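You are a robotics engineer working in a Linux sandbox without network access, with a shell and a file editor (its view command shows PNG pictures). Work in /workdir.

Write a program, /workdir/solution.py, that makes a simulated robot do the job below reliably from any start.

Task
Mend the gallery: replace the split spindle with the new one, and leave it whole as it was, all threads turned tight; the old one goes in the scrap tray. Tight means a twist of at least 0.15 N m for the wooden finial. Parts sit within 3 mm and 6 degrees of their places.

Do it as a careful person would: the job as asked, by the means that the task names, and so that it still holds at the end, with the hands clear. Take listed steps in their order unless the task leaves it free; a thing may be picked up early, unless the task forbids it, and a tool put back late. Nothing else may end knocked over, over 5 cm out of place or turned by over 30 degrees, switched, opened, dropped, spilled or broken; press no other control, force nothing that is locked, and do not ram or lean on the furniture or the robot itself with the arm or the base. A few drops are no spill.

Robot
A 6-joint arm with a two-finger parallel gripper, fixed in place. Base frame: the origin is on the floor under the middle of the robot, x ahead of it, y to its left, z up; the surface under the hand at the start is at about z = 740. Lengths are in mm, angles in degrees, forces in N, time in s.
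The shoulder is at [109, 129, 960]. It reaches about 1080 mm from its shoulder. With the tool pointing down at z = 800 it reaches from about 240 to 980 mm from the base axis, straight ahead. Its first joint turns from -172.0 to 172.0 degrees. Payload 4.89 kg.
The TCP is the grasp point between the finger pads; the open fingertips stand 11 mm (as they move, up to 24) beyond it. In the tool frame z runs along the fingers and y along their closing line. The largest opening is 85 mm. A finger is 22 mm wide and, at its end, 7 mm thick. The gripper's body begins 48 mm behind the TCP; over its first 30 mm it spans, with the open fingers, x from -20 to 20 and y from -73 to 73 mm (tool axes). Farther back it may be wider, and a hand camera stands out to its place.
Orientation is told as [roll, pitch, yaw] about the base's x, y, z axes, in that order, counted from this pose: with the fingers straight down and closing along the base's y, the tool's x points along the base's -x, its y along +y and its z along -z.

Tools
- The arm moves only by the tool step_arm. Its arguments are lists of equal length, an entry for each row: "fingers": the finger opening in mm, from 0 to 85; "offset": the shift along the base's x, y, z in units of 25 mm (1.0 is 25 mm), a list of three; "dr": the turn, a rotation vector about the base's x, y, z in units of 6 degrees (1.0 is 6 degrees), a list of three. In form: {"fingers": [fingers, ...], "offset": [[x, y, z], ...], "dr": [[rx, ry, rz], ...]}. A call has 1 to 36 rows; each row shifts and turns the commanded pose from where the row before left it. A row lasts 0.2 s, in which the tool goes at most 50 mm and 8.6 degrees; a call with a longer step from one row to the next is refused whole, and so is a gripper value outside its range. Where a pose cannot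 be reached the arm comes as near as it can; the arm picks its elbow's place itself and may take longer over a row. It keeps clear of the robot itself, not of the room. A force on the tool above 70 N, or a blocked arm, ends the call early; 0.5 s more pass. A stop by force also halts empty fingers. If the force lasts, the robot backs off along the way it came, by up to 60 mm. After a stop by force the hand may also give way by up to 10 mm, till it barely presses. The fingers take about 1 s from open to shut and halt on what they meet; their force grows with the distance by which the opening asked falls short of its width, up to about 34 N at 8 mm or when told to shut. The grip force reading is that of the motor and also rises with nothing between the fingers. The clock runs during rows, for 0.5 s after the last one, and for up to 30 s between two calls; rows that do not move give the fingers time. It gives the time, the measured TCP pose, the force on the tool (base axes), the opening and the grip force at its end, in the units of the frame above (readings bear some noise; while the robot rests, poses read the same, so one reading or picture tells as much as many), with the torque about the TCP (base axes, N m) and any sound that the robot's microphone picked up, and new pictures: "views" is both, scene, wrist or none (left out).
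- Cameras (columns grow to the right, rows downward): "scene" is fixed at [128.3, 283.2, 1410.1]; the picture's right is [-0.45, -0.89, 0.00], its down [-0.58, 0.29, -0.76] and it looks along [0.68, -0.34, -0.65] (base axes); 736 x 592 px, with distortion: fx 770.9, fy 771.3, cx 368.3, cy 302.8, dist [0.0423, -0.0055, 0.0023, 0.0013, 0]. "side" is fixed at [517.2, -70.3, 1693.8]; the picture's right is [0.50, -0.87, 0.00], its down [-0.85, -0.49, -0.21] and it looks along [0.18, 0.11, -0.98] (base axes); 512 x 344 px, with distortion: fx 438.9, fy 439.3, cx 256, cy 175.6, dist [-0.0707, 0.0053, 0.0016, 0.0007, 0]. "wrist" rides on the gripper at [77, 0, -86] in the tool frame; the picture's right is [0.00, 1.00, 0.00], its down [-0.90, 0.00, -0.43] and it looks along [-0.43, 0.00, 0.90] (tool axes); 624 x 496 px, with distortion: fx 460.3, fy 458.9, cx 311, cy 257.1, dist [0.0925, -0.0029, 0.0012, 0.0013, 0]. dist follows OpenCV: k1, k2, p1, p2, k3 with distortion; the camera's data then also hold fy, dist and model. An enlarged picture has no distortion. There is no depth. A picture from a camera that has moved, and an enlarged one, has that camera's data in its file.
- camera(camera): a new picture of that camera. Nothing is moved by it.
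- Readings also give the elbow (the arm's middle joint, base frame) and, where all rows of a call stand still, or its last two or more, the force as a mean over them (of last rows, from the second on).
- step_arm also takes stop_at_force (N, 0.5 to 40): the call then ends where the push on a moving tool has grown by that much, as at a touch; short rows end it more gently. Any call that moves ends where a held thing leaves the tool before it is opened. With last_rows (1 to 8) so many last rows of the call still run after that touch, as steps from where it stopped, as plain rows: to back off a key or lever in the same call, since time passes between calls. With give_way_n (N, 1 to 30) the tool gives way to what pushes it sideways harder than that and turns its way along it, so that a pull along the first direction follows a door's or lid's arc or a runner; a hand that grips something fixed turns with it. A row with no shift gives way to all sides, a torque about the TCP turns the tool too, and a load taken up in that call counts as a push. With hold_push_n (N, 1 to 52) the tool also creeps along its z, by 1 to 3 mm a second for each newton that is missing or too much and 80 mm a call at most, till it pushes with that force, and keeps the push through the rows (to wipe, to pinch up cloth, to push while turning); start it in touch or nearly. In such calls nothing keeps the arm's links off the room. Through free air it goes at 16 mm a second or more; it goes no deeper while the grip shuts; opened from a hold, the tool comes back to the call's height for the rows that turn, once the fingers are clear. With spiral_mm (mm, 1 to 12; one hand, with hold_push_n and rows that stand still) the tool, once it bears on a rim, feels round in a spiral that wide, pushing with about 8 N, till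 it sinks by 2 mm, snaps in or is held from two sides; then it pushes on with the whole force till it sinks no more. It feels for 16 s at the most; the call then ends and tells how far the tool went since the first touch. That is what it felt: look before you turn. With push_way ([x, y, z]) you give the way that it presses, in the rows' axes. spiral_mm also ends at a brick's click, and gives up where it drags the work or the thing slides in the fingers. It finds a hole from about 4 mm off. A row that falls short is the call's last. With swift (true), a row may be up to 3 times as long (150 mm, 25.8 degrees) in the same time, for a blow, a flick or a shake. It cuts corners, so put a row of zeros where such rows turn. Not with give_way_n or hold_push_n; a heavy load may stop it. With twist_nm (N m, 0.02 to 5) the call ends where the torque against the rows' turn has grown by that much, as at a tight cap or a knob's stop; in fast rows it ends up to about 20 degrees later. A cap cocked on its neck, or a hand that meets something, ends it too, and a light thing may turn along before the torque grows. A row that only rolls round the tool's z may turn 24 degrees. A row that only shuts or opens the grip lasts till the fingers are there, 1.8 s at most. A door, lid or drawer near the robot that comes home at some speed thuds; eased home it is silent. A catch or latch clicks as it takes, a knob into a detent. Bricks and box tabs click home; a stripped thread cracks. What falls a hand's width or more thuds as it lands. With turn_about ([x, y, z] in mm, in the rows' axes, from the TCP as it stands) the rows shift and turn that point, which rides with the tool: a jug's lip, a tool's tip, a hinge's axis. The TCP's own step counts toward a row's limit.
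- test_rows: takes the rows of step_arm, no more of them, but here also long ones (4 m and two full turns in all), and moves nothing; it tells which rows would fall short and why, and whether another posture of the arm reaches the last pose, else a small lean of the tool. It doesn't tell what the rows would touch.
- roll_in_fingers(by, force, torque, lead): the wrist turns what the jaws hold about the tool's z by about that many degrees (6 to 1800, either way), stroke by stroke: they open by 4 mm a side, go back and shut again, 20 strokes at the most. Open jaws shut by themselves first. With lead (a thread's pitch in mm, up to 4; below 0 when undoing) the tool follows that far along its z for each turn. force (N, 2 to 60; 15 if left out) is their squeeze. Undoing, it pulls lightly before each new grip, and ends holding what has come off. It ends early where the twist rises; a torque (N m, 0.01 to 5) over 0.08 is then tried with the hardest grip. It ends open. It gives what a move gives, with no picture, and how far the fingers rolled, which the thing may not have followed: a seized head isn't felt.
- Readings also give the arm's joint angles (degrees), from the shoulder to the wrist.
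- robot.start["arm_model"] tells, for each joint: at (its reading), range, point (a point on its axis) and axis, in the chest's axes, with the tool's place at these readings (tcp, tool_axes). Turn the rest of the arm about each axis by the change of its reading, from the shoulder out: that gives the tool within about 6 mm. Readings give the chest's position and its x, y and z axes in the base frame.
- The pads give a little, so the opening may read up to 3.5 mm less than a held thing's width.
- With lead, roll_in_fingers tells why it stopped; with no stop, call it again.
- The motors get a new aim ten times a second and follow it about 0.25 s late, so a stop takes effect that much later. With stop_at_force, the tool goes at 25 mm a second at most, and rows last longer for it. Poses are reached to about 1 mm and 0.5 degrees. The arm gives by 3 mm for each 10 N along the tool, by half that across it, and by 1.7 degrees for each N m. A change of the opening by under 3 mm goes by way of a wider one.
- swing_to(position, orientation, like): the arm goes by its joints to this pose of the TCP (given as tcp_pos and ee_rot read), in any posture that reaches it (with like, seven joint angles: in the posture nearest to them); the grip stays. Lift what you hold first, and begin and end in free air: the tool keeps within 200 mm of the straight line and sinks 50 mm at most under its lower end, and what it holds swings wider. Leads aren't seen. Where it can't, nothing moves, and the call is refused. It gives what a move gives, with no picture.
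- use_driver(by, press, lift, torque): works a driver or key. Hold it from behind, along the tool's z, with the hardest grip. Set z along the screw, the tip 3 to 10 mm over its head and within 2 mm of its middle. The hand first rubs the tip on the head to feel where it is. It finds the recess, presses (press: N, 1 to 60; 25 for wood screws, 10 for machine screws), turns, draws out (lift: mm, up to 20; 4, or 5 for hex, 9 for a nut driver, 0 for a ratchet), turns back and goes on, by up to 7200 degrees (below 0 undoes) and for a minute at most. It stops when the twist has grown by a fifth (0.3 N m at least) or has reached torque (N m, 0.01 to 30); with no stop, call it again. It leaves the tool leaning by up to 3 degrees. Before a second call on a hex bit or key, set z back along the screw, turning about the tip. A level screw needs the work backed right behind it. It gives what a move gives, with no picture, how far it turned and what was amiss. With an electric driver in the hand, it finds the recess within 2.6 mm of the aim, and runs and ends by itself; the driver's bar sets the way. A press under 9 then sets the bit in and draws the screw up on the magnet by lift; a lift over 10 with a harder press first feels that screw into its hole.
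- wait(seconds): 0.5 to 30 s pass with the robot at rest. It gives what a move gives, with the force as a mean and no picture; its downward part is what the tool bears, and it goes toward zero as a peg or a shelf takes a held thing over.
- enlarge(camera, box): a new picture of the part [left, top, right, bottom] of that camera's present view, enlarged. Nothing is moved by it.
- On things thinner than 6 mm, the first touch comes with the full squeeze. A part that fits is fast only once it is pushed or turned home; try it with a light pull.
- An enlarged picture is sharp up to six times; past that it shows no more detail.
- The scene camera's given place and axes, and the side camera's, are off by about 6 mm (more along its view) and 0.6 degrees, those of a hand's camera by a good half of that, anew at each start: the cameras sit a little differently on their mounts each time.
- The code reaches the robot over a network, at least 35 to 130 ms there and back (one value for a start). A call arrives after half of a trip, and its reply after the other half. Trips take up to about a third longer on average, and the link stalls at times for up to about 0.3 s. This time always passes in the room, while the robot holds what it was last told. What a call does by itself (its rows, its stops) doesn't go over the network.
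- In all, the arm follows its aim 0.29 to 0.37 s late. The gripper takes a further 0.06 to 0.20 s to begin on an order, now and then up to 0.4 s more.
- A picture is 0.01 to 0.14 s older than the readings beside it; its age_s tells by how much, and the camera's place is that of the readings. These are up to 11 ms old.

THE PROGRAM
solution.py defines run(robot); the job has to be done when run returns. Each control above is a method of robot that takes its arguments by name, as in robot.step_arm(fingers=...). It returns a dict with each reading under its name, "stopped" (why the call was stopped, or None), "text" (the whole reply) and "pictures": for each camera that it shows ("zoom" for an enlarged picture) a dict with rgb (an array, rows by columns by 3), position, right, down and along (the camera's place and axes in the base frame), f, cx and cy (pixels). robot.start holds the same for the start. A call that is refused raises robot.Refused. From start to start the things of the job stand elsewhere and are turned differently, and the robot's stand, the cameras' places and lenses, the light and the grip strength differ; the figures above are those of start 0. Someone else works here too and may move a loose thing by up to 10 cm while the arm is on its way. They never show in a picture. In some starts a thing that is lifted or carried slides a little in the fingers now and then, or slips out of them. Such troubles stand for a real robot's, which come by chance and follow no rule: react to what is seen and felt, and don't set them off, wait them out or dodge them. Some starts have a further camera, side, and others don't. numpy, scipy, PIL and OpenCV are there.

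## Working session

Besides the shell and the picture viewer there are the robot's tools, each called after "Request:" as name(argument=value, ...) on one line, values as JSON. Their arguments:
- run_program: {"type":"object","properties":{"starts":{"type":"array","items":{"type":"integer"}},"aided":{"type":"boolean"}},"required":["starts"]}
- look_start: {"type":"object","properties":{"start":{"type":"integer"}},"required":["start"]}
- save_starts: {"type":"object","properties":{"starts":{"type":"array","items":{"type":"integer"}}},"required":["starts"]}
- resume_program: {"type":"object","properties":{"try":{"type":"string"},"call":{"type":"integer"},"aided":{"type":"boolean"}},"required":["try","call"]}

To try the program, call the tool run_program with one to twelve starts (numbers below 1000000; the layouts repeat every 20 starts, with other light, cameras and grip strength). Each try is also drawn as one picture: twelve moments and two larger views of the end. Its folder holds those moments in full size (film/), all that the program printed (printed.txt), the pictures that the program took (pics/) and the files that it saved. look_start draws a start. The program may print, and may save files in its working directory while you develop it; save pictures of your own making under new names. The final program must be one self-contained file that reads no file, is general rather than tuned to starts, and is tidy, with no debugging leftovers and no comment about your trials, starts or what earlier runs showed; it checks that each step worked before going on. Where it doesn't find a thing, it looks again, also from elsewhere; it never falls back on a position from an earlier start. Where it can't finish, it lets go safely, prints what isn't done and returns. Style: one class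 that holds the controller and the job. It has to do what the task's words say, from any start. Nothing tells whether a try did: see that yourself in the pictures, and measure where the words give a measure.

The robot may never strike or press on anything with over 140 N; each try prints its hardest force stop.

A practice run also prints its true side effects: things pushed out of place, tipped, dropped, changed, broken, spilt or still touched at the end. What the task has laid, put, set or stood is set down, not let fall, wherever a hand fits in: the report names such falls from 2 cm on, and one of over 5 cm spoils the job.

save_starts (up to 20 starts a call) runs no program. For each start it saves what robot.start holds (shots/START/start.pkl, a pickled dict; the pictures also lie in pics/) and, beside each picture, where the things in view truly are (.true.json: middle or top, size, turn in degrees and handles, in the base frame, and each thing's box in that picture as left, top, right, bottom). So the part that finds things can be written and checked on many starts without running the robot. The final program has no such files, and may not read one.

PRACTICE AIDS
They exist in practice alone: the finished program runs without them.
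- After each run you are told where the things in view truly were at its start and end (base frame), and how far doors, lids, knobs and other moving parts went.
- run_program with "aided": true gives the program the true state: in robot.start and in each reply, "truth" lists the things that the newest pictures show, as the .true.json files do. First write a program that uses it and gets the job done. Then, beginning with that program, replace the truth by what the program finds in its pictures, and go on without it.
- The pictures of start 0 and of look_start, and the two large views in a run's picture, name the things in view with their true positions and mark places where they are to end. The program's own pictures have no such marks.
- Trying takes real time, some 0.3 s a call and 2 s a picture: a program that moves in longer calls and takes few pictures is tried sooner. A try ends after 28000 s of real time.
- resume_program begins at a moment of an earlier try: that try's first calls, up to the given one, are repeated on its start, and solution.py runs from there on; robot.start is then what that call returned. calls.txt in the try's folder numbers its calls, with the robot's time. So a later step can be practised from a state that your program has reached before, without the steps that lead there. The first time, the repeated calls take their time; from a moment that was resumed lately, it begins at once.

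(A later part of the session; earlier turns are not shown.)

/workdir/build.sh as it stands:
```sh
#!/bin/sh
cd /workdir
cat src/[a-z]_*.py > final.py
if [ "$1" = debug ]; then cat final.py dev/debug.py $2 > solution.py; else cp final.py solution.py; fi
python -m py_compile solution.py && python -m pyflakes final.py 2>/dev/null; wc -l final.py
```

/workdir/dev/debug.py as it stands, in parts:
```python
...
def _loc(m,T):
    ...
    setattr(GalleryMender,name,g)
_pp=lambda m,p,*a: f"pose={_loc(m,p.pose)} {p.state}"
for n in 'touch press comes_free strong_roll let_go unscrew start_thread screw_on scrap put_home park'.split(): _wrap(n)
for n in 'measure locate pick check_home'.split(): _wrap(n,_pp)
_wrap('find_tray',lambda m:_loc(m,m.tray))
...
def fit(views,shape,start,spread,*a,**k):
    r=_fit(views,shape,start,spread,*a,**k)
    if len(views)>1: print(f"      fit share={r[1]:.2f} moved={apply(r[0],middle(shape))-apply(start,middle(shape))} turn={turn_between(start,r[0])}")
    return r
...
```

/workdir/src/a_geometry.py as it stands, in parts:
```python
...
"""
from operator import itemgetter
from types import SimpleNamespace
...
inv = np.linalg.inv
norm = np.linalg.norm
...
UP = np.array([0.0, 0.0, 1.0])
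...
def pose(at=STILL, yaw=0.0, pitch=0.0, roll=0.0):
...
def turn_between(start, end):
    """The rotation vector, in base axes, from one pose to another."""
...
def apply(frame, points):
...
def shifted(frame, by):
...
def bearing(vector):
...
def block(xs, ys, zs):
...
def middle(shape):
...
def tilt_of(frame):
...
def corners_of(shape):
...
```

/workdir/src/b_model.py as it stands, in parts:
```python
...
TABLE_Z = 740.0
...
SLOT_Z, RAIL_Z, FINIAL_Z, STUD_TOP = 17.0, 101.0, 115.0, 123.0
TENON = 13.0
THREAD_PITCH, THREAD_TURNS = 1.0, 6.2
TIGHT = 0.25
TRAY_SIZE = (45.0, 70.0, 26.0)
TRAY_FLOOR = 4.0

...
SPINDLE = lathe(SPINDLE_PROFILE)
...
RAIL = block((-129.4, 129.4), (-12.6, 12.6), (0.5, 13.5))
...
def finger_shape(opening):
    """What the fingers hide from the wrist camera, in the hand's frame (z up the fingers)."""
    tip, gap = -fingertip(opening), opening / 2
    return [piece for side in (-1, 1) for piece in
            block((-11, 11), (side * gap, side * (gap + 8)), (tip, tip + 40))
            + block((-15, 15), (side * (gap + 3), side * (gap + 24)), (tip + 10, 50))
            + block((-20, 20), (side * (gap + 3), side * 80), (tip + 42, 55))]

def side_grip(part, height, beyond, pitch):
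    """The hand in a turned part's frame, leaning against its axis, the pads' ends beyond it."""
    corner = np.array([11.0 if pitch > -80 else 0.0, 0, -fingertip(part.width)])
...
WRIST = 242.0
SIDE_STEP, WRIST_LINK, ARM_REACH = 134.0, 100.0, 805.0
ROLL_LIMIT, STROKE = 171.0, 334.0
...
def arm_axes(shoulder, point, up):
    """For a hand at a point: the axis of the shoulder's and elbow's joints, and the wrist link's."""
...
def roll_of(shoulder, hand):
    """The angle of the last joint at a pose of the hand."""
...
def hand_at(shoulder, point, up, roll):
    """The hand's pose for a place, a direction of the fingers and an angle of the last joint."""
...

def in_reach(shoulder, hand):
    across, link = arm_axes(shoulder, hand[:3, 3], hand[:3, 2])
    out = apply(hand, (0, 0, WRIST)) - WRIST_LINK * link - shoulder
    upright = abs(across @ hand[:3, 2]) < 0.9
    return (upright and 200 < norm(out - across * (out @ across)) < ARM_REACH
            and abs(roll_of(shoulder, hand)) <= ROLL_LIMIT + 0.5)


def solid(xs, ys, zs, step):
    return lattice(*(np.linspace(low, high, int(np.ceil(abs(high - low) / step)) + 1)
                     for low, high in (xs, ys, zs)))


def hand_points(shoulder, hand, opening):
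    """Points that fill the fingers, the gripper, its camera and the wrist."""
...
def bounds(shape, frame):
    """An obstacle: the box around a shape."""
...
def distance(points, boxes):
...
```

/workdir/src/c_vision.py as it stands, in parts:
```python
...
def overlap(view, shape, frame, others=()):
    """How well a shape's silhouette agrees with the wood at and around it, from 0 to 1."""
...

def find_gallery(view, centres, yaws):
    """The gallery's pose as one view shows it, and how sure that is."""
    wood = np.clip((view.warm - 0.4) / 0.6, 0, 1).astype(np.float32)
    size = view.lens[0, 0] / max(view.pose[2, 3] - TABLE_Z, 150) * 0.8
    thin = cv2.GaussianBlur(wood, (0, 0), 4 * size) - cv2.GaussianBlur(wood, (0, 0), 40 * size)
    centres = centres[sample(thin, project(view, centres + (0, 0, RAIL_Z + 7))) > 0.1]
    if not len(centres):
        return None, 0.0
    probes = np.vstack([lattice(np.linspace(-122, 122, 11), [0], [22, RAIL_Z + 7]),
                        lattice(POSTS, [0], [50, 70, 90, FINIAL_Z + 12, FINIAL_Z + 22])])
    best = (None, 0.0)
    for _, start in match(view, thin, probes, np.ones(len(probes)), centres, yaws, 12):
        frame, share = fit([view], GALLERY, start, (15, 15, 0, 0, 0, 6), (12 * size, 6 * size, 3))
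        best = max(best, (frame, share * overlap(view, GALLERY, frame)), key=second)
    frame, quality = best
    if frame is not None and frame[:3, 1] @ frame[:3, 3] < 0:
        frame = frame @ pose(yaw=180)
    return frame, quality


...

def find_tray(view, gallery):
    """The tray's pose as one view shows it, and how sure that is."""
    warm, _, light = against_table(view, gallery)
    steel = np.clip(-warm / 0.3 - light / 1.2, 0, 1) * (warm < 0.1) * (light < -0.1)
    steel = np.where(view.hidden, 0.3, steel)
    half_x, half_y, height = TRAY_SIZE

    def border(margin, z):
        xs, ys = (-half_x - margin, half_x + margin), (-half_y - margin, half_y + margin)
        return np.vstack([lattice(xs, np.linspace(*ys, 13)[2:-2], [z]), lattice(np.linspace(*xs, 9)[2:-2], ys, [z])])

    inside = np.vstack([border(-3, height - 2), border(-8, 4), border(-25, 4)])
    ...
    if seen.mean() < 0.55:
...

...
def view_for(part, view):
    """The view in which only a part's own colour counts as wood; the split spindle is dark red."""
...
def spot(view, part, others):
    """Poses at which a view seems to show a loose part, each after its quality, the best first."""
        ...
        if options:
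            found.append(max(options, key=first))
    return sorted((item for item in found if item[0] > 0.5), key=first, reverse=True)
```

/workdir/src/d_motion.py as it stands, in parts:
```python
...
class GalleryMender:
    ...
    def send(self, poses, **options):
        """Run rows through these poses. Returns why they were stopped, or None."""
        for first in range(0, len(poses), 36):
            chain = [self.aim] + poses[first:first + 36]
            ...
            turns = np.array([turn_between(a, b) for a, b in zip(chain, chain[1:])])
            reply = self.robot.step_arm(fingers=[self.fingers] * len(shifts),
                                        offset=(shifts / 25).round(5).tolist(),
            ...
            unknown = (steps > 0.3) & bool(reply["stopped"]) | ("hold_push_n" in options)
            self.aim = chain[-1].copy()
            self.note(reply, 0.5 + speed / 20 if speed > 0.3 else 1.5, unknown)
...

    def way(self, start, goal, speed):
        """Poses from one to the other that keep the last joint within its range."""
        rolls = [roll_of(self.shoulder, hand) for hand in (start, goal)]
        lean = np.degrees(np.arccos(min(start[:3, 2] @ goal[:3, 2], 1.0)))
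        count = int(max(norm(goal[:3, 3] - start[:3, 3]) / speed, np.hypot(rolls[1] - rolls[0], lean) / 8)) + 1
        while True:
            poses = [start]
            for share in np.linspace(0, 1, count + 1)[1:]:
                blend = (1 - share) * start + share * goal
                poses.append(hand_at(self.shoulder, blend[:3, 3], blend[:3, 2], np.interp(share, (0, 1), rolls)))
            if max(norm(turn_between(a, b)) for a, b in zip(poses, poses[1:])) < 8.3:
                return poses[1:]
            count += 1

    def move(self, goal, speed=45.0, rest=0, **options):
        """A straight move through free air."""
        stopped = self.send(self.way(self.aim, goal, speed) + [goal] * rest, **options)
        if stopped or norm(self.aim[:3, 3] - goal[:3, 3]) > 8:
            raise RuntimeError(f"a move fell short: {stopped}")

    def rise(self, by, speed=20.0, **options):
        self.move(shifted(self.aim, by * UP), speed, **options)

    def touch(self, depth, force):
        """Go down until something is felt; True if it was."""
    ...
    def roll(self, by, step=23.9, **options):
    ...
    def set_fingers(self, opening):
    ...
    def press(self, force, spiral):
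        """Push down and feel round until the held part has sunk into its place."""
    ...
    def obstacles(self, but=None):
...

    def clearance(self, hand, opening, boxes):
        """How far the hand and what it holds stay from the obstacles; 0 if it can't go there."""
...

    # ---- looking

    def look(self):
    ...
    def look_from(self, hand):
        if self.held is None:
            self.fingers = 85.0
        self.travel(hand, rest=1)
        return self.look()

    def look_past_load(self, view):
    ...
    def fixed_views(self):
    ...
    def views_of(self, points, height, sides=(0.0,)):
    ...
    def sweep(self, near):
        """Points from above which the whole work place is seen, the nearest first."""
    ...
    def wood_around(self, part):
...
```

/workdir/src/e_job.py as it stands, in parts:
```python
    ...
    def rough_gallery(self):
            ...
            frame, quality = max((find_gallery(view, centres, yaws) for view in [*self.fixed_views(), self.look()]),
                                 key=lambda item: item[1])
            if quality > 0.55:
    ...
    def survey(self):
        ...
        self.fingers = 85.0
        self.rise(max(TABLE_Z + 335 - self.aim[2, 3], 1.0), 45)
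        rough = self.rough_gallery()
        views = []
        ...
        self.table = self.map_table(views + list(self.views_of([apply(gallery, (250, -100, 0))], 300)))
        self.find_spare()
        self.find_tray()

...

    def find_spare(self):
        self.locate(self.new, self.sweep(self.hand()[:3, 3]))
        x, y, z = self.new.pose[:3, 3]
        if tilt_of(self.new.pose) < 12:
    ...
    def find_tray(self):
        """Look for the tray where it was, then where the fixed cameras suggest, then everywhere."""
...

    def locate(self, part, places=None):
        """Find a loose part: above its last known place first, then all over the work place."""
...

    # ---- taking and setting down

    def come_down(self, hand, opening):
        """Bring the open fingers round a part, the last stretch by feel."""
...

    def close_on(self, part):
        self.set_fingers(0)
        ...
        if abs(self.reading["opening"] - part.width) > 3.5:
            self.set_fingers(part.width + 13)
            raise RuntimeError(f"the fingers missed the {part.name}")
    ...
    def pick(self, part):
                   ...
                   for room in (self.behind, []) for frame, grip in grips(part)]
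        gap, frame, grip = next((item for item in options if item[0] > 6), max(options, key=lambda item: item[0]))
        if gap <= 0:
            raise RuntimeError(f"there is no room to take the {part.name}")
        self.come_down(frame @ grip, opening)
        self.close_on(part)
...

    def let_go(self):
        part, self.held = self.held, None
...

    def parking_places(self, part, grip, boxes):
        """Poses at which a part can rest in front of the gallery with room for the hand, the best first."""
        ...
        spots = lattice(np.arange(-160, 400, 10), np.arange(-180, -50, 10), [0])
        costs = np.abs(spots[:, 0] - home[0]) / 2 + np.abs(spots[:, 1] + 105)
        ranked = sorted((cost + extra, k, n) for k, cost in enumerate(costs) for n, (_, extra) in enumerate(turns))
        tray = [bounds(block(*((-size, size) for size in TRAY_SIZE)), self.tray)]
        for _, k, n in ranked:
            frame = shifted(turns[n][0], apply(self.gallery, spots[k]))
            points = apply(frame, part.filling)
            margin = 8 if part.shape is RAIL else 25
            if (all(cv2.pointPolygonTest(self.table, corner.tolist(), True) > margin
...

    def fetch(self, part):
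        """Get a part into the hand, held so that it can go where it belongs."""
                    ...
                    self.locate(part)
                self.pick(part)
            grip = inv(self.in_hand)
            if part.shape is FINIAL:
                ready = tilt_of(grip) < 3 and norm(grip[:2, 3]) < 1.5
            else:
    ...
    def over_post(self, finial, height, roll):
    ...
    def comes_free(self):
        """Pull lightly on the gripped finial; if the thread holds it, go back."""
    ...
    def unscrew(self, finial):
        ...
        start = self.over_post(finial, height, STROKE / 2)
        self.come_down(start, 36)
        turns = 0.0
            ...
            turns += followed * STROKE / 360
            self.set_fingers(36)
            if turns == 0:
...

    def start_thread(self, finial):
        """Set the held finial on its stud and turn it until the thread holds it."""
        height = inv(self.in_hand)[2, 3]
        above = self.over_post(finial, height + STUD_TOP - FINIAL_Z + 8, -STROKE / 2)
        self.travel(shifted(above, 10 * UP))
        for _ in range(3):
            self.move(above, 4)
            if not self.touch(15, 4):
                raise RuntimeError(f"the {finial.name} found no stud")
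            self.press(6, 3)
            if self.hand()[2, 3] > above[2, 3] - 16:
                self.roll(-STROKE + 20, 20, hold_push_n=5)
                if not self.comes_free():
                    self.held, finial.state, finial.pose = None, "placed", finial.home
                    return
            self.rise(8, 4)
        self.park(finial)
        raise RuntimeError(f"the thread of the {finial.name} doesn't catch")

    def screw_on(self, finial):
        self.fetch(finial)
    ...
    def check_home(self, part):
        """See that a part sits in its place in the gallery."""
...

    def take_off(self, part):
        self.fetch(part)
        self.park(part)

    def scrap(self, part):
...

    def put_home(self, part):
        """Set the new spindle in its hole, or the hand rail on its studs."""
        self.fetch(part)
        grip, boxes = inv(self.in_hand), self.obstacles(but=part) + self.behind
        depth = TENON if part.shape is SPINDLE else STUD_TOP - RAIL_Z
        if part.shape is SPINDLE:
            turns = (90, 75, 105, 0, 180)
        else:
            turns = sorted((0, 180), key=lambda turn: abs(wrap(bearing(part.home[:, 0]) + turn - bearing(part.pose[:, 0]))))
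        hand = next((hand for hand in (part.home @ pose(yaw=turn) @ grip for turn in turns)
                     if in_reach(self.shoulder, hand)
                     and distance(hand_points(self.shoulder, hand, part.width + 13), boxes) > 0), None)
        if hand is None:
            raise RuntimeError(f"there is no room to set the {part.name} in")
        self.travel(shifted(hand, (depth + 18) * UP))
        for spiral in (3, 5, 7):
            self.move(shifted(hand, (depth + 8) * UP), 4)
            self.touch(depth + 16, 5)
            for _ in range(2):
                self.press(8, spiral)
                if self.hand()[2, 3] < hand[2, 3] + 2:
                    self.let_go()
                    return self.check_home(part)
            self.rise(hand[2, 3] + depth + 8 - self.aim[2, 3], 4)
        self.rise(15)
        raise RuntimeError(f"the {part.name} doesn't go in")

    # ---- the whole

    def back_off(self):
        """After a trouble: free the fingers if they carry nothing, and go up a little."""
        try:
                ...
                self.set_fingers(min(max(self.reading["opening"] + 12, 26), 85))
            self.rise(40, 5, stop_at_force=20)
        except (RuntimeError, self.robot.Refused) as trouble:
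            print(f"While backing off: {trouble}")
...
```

View /workdir/m.png

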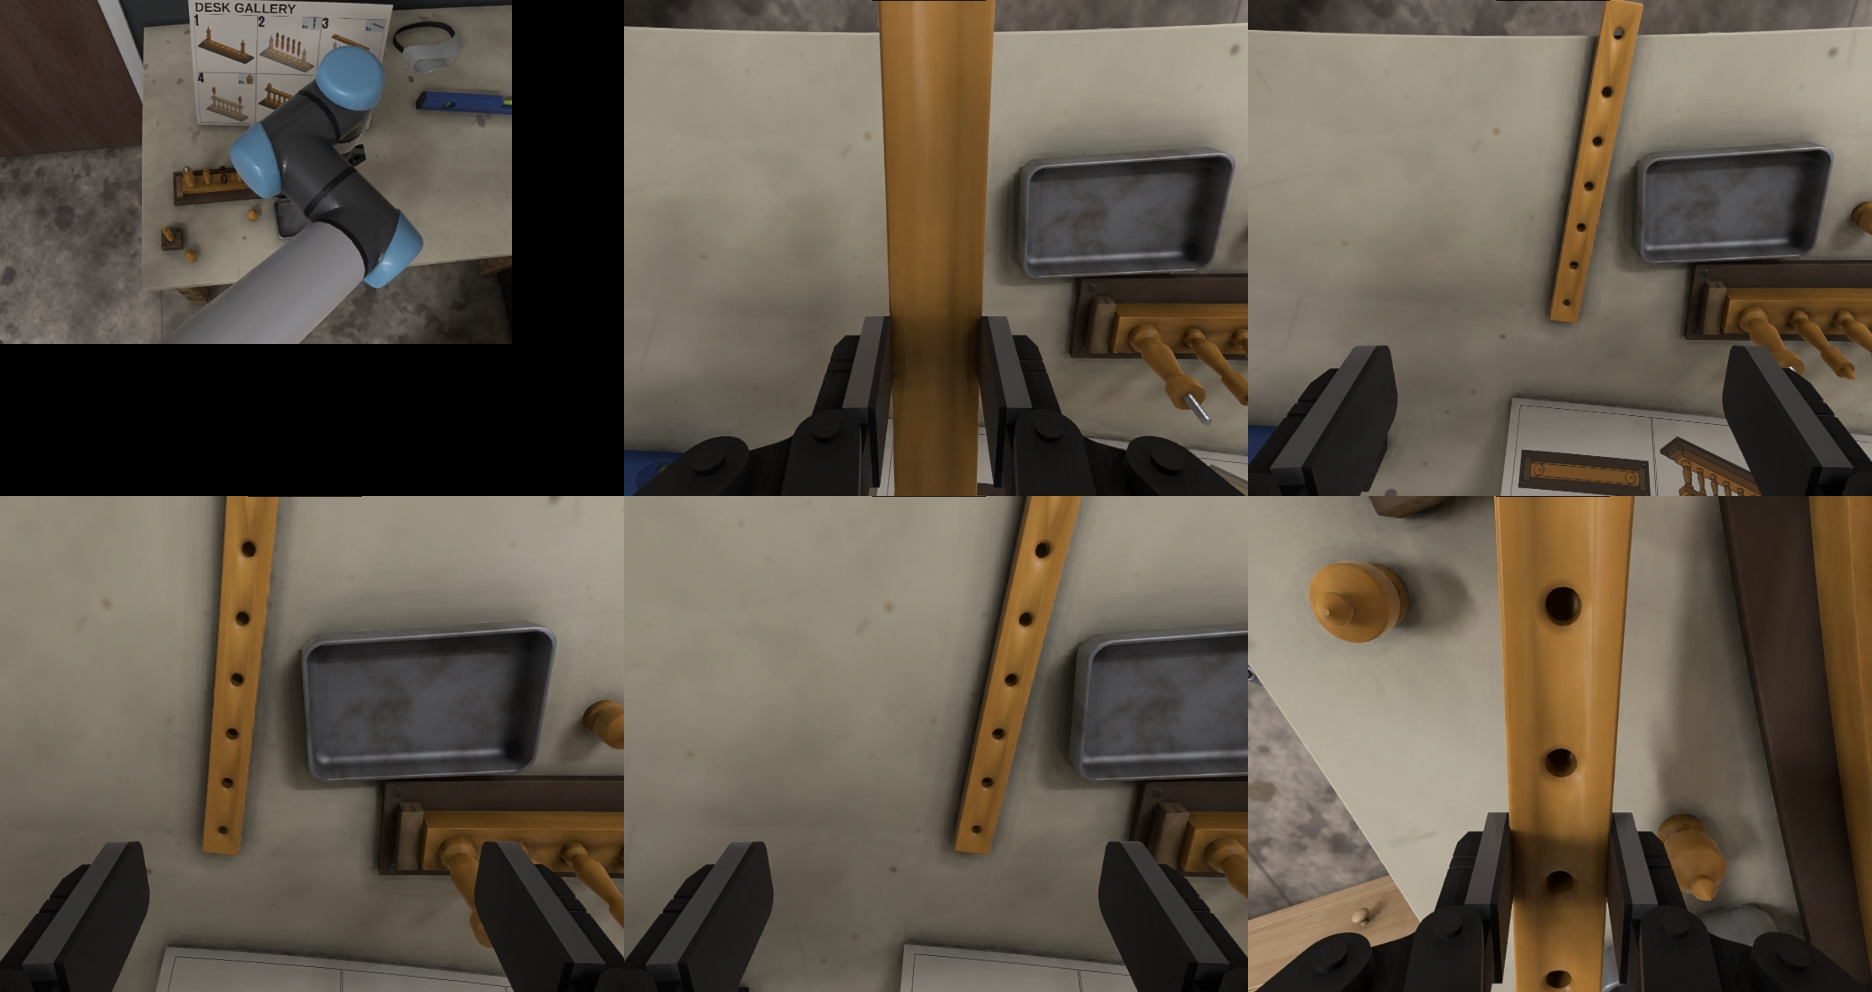

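```bash
cd /workdir && python - <<'EOF'
def sub(f,pairs):
    s=open(f).read()
    for a,b in pairs:
        if isinstance(a,tuple):
            i=s.index(a[0]); j=s.index(a[1],i); s=s[:i]+b+s[j:]
        else:
            assert a in s,a
            s=s.replace(a,b)
    open(f,'w').write(s)
open('dev/sub.py','w').write('''def sub(f,pairs):
    f='/workdir/'+f
    s=open(f).read()
    for a,b in pairs:
        if isinstance(a,tuple):
            i=s.index(a[0]); j=s.index(a[1],i) if a[1] else len(s); s=s[:i]+b+s[j:]
        else:
            assert a in s,a
            s=s.replace(a,b)
    open(f,'w').write(s)
''')
sub('src/a_geometry.py',[('from operator','from itertools import chain\nfrom operator')])
sub('src/b_model.py',[(('def in_reach(','def solid('),'''def stretch(shoulder, hand):
    """The distance that the upper arm and the forearm have to span."""
    across, link = arm_axes(shoulder, hand[:3, 3], hand[:3, 2])
    out = apply(hand, (0, 0, WRIST)) - WRIST_LINK * link - shoulder
    return norm(out - across * (out @ across))


def in_reach(shoulder, hand):
    across = arm_axes(shoulder, hand[:3, 3], hand[:3, 2])[0]
    return (abs(across @ hand[:3, 2]) < 0.9 and 200 < stretch(shoulder, hand) < ARM_REACH
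            and abs(roll_of(shoulder, hand)) <= ROLL_LIMIT)


def drawn_in(shoulder, hand):
    """A pose of the hand, brought toward the shoulder if the arm can't stretch so far."""
    inward = (shoulder - hand[:3, 3]) * (1, 1, 0)
    return shifted(hand, 1.2 * max(stretch(shoulder, hand) - ARM_REACH - 5, 0) * inward / norm(inward))


'''),('(tip + 42, 55))]\n\ndef','(tip + 42, 55))]\n\n\ndef')])
sub('src/d_motion.py',[
(('        for first in range(0, len(poses), 36):','            reply = self.robot.step_arm'),'''        for done in range(0, len(poses), 36):
            rows = [self.aim] + poses[done:done + 36]
            shifts = np.array([b[:3, 3] - a[:3, 3] for a, b in zip(rows, rows[1:])])
            turns = np.array([turn_between(a, b) for a, b in zip(rows, rows[1:])])
'''),('chain[-1].copy()','rows[-1].copy()'),
(('    def way(','    def rise('),'''    def way(self, start, goal, speed):
        """Poses from one to the other that keep within the arm's reach and the last joint's range."""
        rolls = [roll_of(self.shoulder, hand) for hand in (start, goal)]
        lean = np.degrees(np.arccos(min(start[:3, 2] @ goal[:3, 2], 1.0)))
        fewest = int(max(norm(goal[:3, 3] - start[:3, 3]) / speed, np.hypot(rolls[1] - rolls[0], lean) / 8)) + 1
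        for count in range(fewest, 3 * fewest + 9):
            poses = [start]
            for share in np.linspace(0, 1, count + 1)[1:]:
                blend = (1 - share) * start + share * goal
                hand = hand_at(self.shoulder, blend[:3, 3], blend[:3, 2], np.interp(share, (0, 1), rolls))
                poses.append(drawn_in(self.shoulder, hand))
            if all(norm(turn_between(a, b)) < 8.3 and norm(a[:3, 3] - b[:3, 3]) < 49
                   for a, b in zip(poses, poses[1:])):
                return poses[1:]
        raise RuntimeError("the arm can't go that way")

    def move(self, goal, speed=45.0, rest=0, **options):
        """A straight move through free air."""
        poses = self.way(self.aim, goal, speed)
        stopped = self.send(poses + poses[-1:] * rest, **options)
        if stopped or norm(self.aim[:3, 3] - poses[-1][:3, 3]) > 8:
            raise RuntimeError(f"a move fell short: {stopped}")

'''),
(('    def clearance(','    # ---- looking'),'''    def body(self, hand, opening):
        """Points that fill the hand and what it holds."""
        points = hand_points(self.shoulder, hand, opening)
        if self.held is None:
            return points
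        return np.vstack([points, apply(hand @ self.in_hand, self.held.filling)])

    def clearance(self, hand, opening, boxes):
        """How far the hand and what it holds stay from the obstacles; 0 if it can't go there."""
        if not in_reach(self.shoulder, hand) or hand_points(self.shoulder, hand, opening)[:, 2].min() < TABLE_Z - 1:
            return 0.0
        return distance(self.body(hand, opening), boxes)

    def travel(self, goal, rest=0):
        """Go up as far as need be, across, and down to the goal."""
        boxes = self.obstacles() + self.behind
        lowest = max(self.aim[2, 3], goal[2, 3])
        opening = max(self.fingers, self.reading["opening"])
        best = (-1.0, None, None)
        for height in np.arange(lowest, max(lowest, TABLE_Z + 380) + 1, 15):
            start, end = (drawn_in(self.shoulder, shifted(hand, (height - hand[2, 3]) * UP))
                          for hand in (self.aim, goal))
            points = np.vstack([self.body(hand, opening) for hand in [start] + self.way(start, end, 15)])
            best = max(best, (min(distance(points, boxes), points[:, 2].min() - TABLE_Z), start, end), key=first)
            if best[0] > 14:
                break
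        gap, start, end = best
        if gap < 3:
            raise RuntimeError("no free way for the hand")
        speed = 45.0 if self.held is None else 30.0
        if start[2, 3] > self.aim[2, 3] + 1:
            self.move(start, speed)
        if end[2, 3] > goal[2, 3] + 1:
            self.move(end, speed)
        self.move(goal, speed, rest)

'''),
])
sub('src/e_job.py',[
('''                                 key=lambda item: item[1])''','''                                 key=second)'''),
('''        self.rise(max(TABLE_Z + 335 - self.aim[2, 3], 1.0), 45)
''','''        self.move(shifted(self.aim, max(TABLE_Z + 335 - self.aim[2, 3], 0) * UP))
'''),
('        self.find_spare()\n','        self.find_spare(views[:1])\n'),
('''    def find_spare(self):
        self.locate(self.new, self.sweep(self.hand()[:3, 3]))
''','''    def on_table(self, points):
        """How far within the outline of the table all the points lie."""
        return min(cv2.pointPolygonTest(self.table, point[:2].tolist(), True) for point in points)

    def find_spare(self, views):
        self.locate(self.new, views)
'''),
(('    def locate(','    # ---- taking and setting'),'''    def locate(self, part, seen=()):
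        """Find a loose part: at its last known place first, then all over the work place."""
        last = apply(part.pose, middle(part.shape))
        others = self.wood_around(part)
        if part.state == "loose" and self.measure(part, part.pose, others):
            return
        part.state, unlikely = "lost", []
        for view in chain(seen, self.views_of([last] + self.sweep(last), 290)):
            for quality, guess in spot(view_for(part, view), part, others)[:3]:
                if self.on_table([apply(guess, middle(part.shape))]) < -15:
                    unlikely.append((quality, guess))
                elif self.measure(part, guess, others):
                    return
        if not any(self.measure(part, guess, others) for _, guess in sorted(unlikely, key=first)[:-5:-1]):
            raise RuntimeError(f"the {part.name} is not to be seen")

    def measure(self, part, guess, others):
        """Fit a part to two views from above a guess; True if it is there."""
        views = [view_for(part, view) for view in self.views_of([apply(guess, middle(part.shape))], 200, (45, -45))]
        if len(views) < 2:
            return False
        options = []
        for start in [guess] + [frame for _, frame in spot(views[1], part, others)[:1]]:
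            frame, share = fit(views, part.shape, start, (8, 8, 8, 8, 8, 8), (10, 6, 3, 2.5), others)
            options.append((min(share, *(overlap(view, part.shape, frame, others) + 0.1 for view in views)), frame))
        quality, frame = max(options, key=first)
        if quality < 0.72 or apply(frame, middle(part.shape))[2] < TABLE_Z:
            return False
        if tilt_of(frame) < 5:
            frame = fit(views, part.shape, pose(frame[:3, 3], bearing(frame[:, 0])), (3, 3, 2, 0, 0, 2),
                        (3, 2.5), others)[0]
        part.pose, part.state = frame, "loose"
        return True

'''),
(('    def come_down(','    def close_on('),'''    def come_down(self, part, hand):
        """Bring the open fingers round a part, the last stretch by feel."""
        self.travel(shifted(hand, 45 * UP))
        self.set_fingers(part.width + PLAY)
        if part.state == "loose":
            if overlap(view_for(part, self.look()), part.shape, part.pose, self.wood_around(part)) < 0.5:
                raise RuntimeError(f"the {part.name} has been moved")
        self.move(shifted(hand, 25 * UP), 10)
        self.move(hand, 5, stop_at_force=8)

'''),
('part.width + 13','part.width + PLAY'),
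('self.come_down(frame @ grip, opening)','self.come_down(part, frame @ grip)'),
('self.come_down(start, 36)','self.come_down(finial, start)'),
('self.set_fingers(36)','self.set_fingers(finial.width + PLAY)'),
('max(options, key=lambda item: item[0])','max(options, key=first)'),
('''    def let_go(self):''','''    def check_grip(self):
        """See whether the held part has slid or tipped between the fingers, and allow for it."""
        part, hand = self.held, self.hand()
        spread = (0, 1, 6, 0, 4, 0) if part.shape is RAIL else (1.5, 1, 6, 0, 3, 0)
        frame, share = fit([view_for(part, self.look())], part.shape, part.pose, spread, (16, 8, 4, 3),
                           self.wood_around(part), hand)
        ends = apply(frame, corners_of(part.shape)) - apply(part.pose, corners_of(part.shape))
        if share > 0.6 and norm(ends, axis=1).max() > 3:
            part.pose, self.in_hand = frame, inv(hand) @ frame

    def let_go(self):'''),
('''        costs = np.abs(spots[:, 0] - home[0]) / 2 + np.abs(spots[:, 1] + 105)
''','''        costs = np.abs(spots[:, 0] - home[0]) / 2 + np.abs(spots[:, 1] - (-80 if part.shape is RAIL else -130))
'''),
('def parking_places(self, part, grip, boxes):','def parking_places(self, part, grip, taken):'),
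('''        tray = [bounds(block(*((-size, size) for size in TRAY_SIZE)), self.tray)]
''','''        boxes = self.obstacles(but=part) + self.behind
        taken = taken + boxes + [bounds(block(*((-size, size) for size in TRAY_SIZE)), self.tray)]
'''),
(('            points = apply(frame, part.filling)\n            margin','    def fetch('),'''            if (self.on_table(apply(frame, corners_of(part.shape))) > (8 if part.shape is RAIL else 25)
                    and distance(apply(frame, part.filling), taken) > 14
                    and all(self.clearance(shifted(frame @ grip, lift * UP), part.width + PLAY, boxes) > 10
                            for lift in (0, 35, 70))):
                yield frame

    def park(self, part):
        """Set the held part down on a free bit of table."""
        taken = []
        if part is not self.rail and self.rail.state == "placed" and self.new.state != "placed":
            kept = next(self.parking_places(self.rail, pose((0, 0, 24)), []), None)
            if kept is not None:
                taken += [bounds(block((-132, 132), (-20, 20), (0, 14)), kept),
                          bounds(block((-35, 35), (-50, 50), (0, 14)), kept)]
        for _ in range(4):
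            frame = next(self.parking_places(part, inv(self.in_hand), taken), None)
            if frame is None:
                break
            self.travel(shifted(frame @ inv(self.in_hand), 50 * UP), rest=1)
            self.check_grip()
            hand = frame @ inv(self.in_hand)
            self.move(shifted(hand, 45 * UP), 15)
            if self.touch(53, 3) and self.hand()[2, 3] < hand[2, 3] + 8:
                return self.let_go()
            self.rise(hand[2, 3] + 50 - self.aim[2, 3])
            taken.append(bounds(part.shape, frame))
        raise RuntimeError(f"there is no place to set the {part.name} down")

'''),
('''                self.pick(part)
            grip = inv(self.in_hand)
''','''                self.pick(part)
                self.check_grip()
            grip = inv(self.in_hand)
'''),
(('    def start_thread(','    def screw_on('),'''    def start_thread(self, finial):
        """Set the held finial on its stud and turn it until the thread holds it."""
        above = self.over_post(finial, inv(self.in_hand)[2, 3] + STUD_TOP - FINIAL_Z + 14, -STROKE / 2)
        self.travel(shifted(above, 8 * UP))
        for spiral in (3, 4, 5):
            self.move(above, 4)
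            if not self.touch(20, 4):
                break
            self.press(6, spiral)
            self.roll(-STROKE + 20, 20, hold_push_n=5)
            if not self.comes_free():
                self.held, finial.state, finial.pose = None, "placed", finial.home
                return
            self.rise(8, 4)
        self.rise(15, 4)
        self.park(finial)
        raise RuntimeError(f"the thread of the {finial.name} doesn't catch")

'''),
('''    def take_off(self, part):
''','''    def take_off(self, part):
        if self.held is None:
            self.find_tray()
'''),
('''        self.fetch(part)
        self.find_tray()
        grip, boxes''','''        if self.held is None:
            self.find_tray()
        self.fetch(part)
        grip, boxes'''),
(('    def put_home(','    # ---- the whole'),'''    def put_home(self, part):
        """Set the new spindle in its hole, or the hand rail on its studs."""
        self.fetch(part)
        grip, boxes = inv(self.in_hand), self.obstacles(but=part) + self.behind
        if part.shape is SPINDLE:
            depth, turns = TENON, (90, 75, 105, 0, 180)
        else:
            depth = STUD_TOP - RAIL_Z
            turns = sorted((0, 180), key=lambda turn: -(part.home @ pose(yaw=turn))[:3, 0] @ part.pose[:3, 0])
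        frame = next((frame for frame in (part.home @ pose(yaw=turn) for turn in turns)
                      if in_reach(self.shoulder, frame @ grip)
                      and distance(hand_points(self.shoulder, frame @ grip, part.width + PLAY), boxes) > 0), None)
        if frame is None:
            raise RuntimeError(f"there is no room to set the {part.name} in")
        self.travel(shifted(frame @ grip, (depth + 25) * UP), rest=1)
        self.check_grip()
        hand = frame @ inv(self.in_hand)
        for spiral in (3, 5, 7):
            self.move(shifted(hand, (depth + 12) * UP), 4)
            self.touch(depth + 20, 5)
            for _ in range(2):
                self.press(8, spiral)
                if self.hand()[2, 3] < hand[2, 3] + 4:
                    self.let_go()
                    return self.check_home(part)
            self.rise(hand[2, 3] + depth + 12 - self.aim[2, 3], 4)
        self.rise(15)
        self.park(part)
        raise RuntimeError(f"the {part.name} doesn't go in")

'''),
('''            self.rise(40, 5, stop_at_force=20)
''','''            if self.aim[2, 3] < TABLE_Z + 200:
                self.rise(40, 5, stop_at_force=20)
'''),
])
sub('src/b_model.py',[('TIGHT = 0.25\n','TIGHT = 0.25\nPLAY = 13.0\n')])
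sub('dev/debug.py',[("for n in 'measure locate pick check_home'.split()","for n in 'measure locate pick check_home check_grip'.split()"),
("_pp=lambda m,p,*a: f\"pose={_loc(m,p.pose)} {p.state}\"","_pp=lambda m,p=None,*a: f\"pose={_loc(m,(p or m.held).pose)} {(p or m.held).state}\""),
("if len(views)>1: print(","if len(views)>1 or (a and a[0][0]==16): print(")])
EOF
grep -n "clearance\|kept" src/e_job.py | head -30; ./build.sh debug
```

```text
184:        options = [(min(self.clearance(shifted(frame @ grip, lift * UP), opening, boxes + room)
233:                    and all(self.clearance(shifted(frame @ grip, lift * UP), part.width + PLAY, boxes) > 10
241:            kept = next(self.parking_places(self.rail, pose((0, 0, 24)), []), None)
242:            if kept is not None:
243:                taken += [bounds(block((-132, 132), (-20, 20), (0, 14)), kept),
244:                          bounds(block((-35, 35), (-50, 50), (0, 14)), kept)]
403:                        gap = min(self.clearance(shifted(frame @ grip, lift * UP), part.width + PLAY, boxes)
1267 final.py
```

```bash
cd /workdir && python - <<'EOF'
import sys; sys.path.insert(0,'dev')
from sub import sub
sub('src/e_job.py',[('''        if self.held is None:
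            self.find_tray()
        self.fetch(part)
        grip, boxes''','''        self.fetch(part)
        self.find_tray()
        grip, boxes'''),
(('    def find_tray(','    def locate('),'''    def tray_places(self):
        """Where to look for the tray, and from how high: where it was, where it seems to be, everywhere."""
        if self.tray is not None:
            yield self.tray[:3, 3], 190
        for view in self.fixed_views():
            yield spot_tray(view, self.gallery)[0][:3, 3], 260
        for point in self.sweep(self.hand()[:3, 3]):
            yield point, 260

    def find_tray(self):
        for point, height in self.tray_places():
            for _ in range(3):
                view = next(self.views_of([point], height), None)
                if view is None:
                    break
                frame, quality = spot_tray(self.look_past_load(view), self.gallery)
                if quality < 0.42:
                    break
                if norm(frame[:3, 3] - point) < 30:
                    self.tray = frame
                    return
                point = frame[:3, 3]
        raise RuntimeError("the scrap tray is not to be seen")

''')])
sub('src/c_vision.py',[('def find_tray(','def spot_tray('),('def find_gallery(','def spot_gallery(')])
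sub('src/e_job.py',[('find_gallery(','spot_gallery(')])
EOF
./build.sh debug
```

```text
1267 final.py
```

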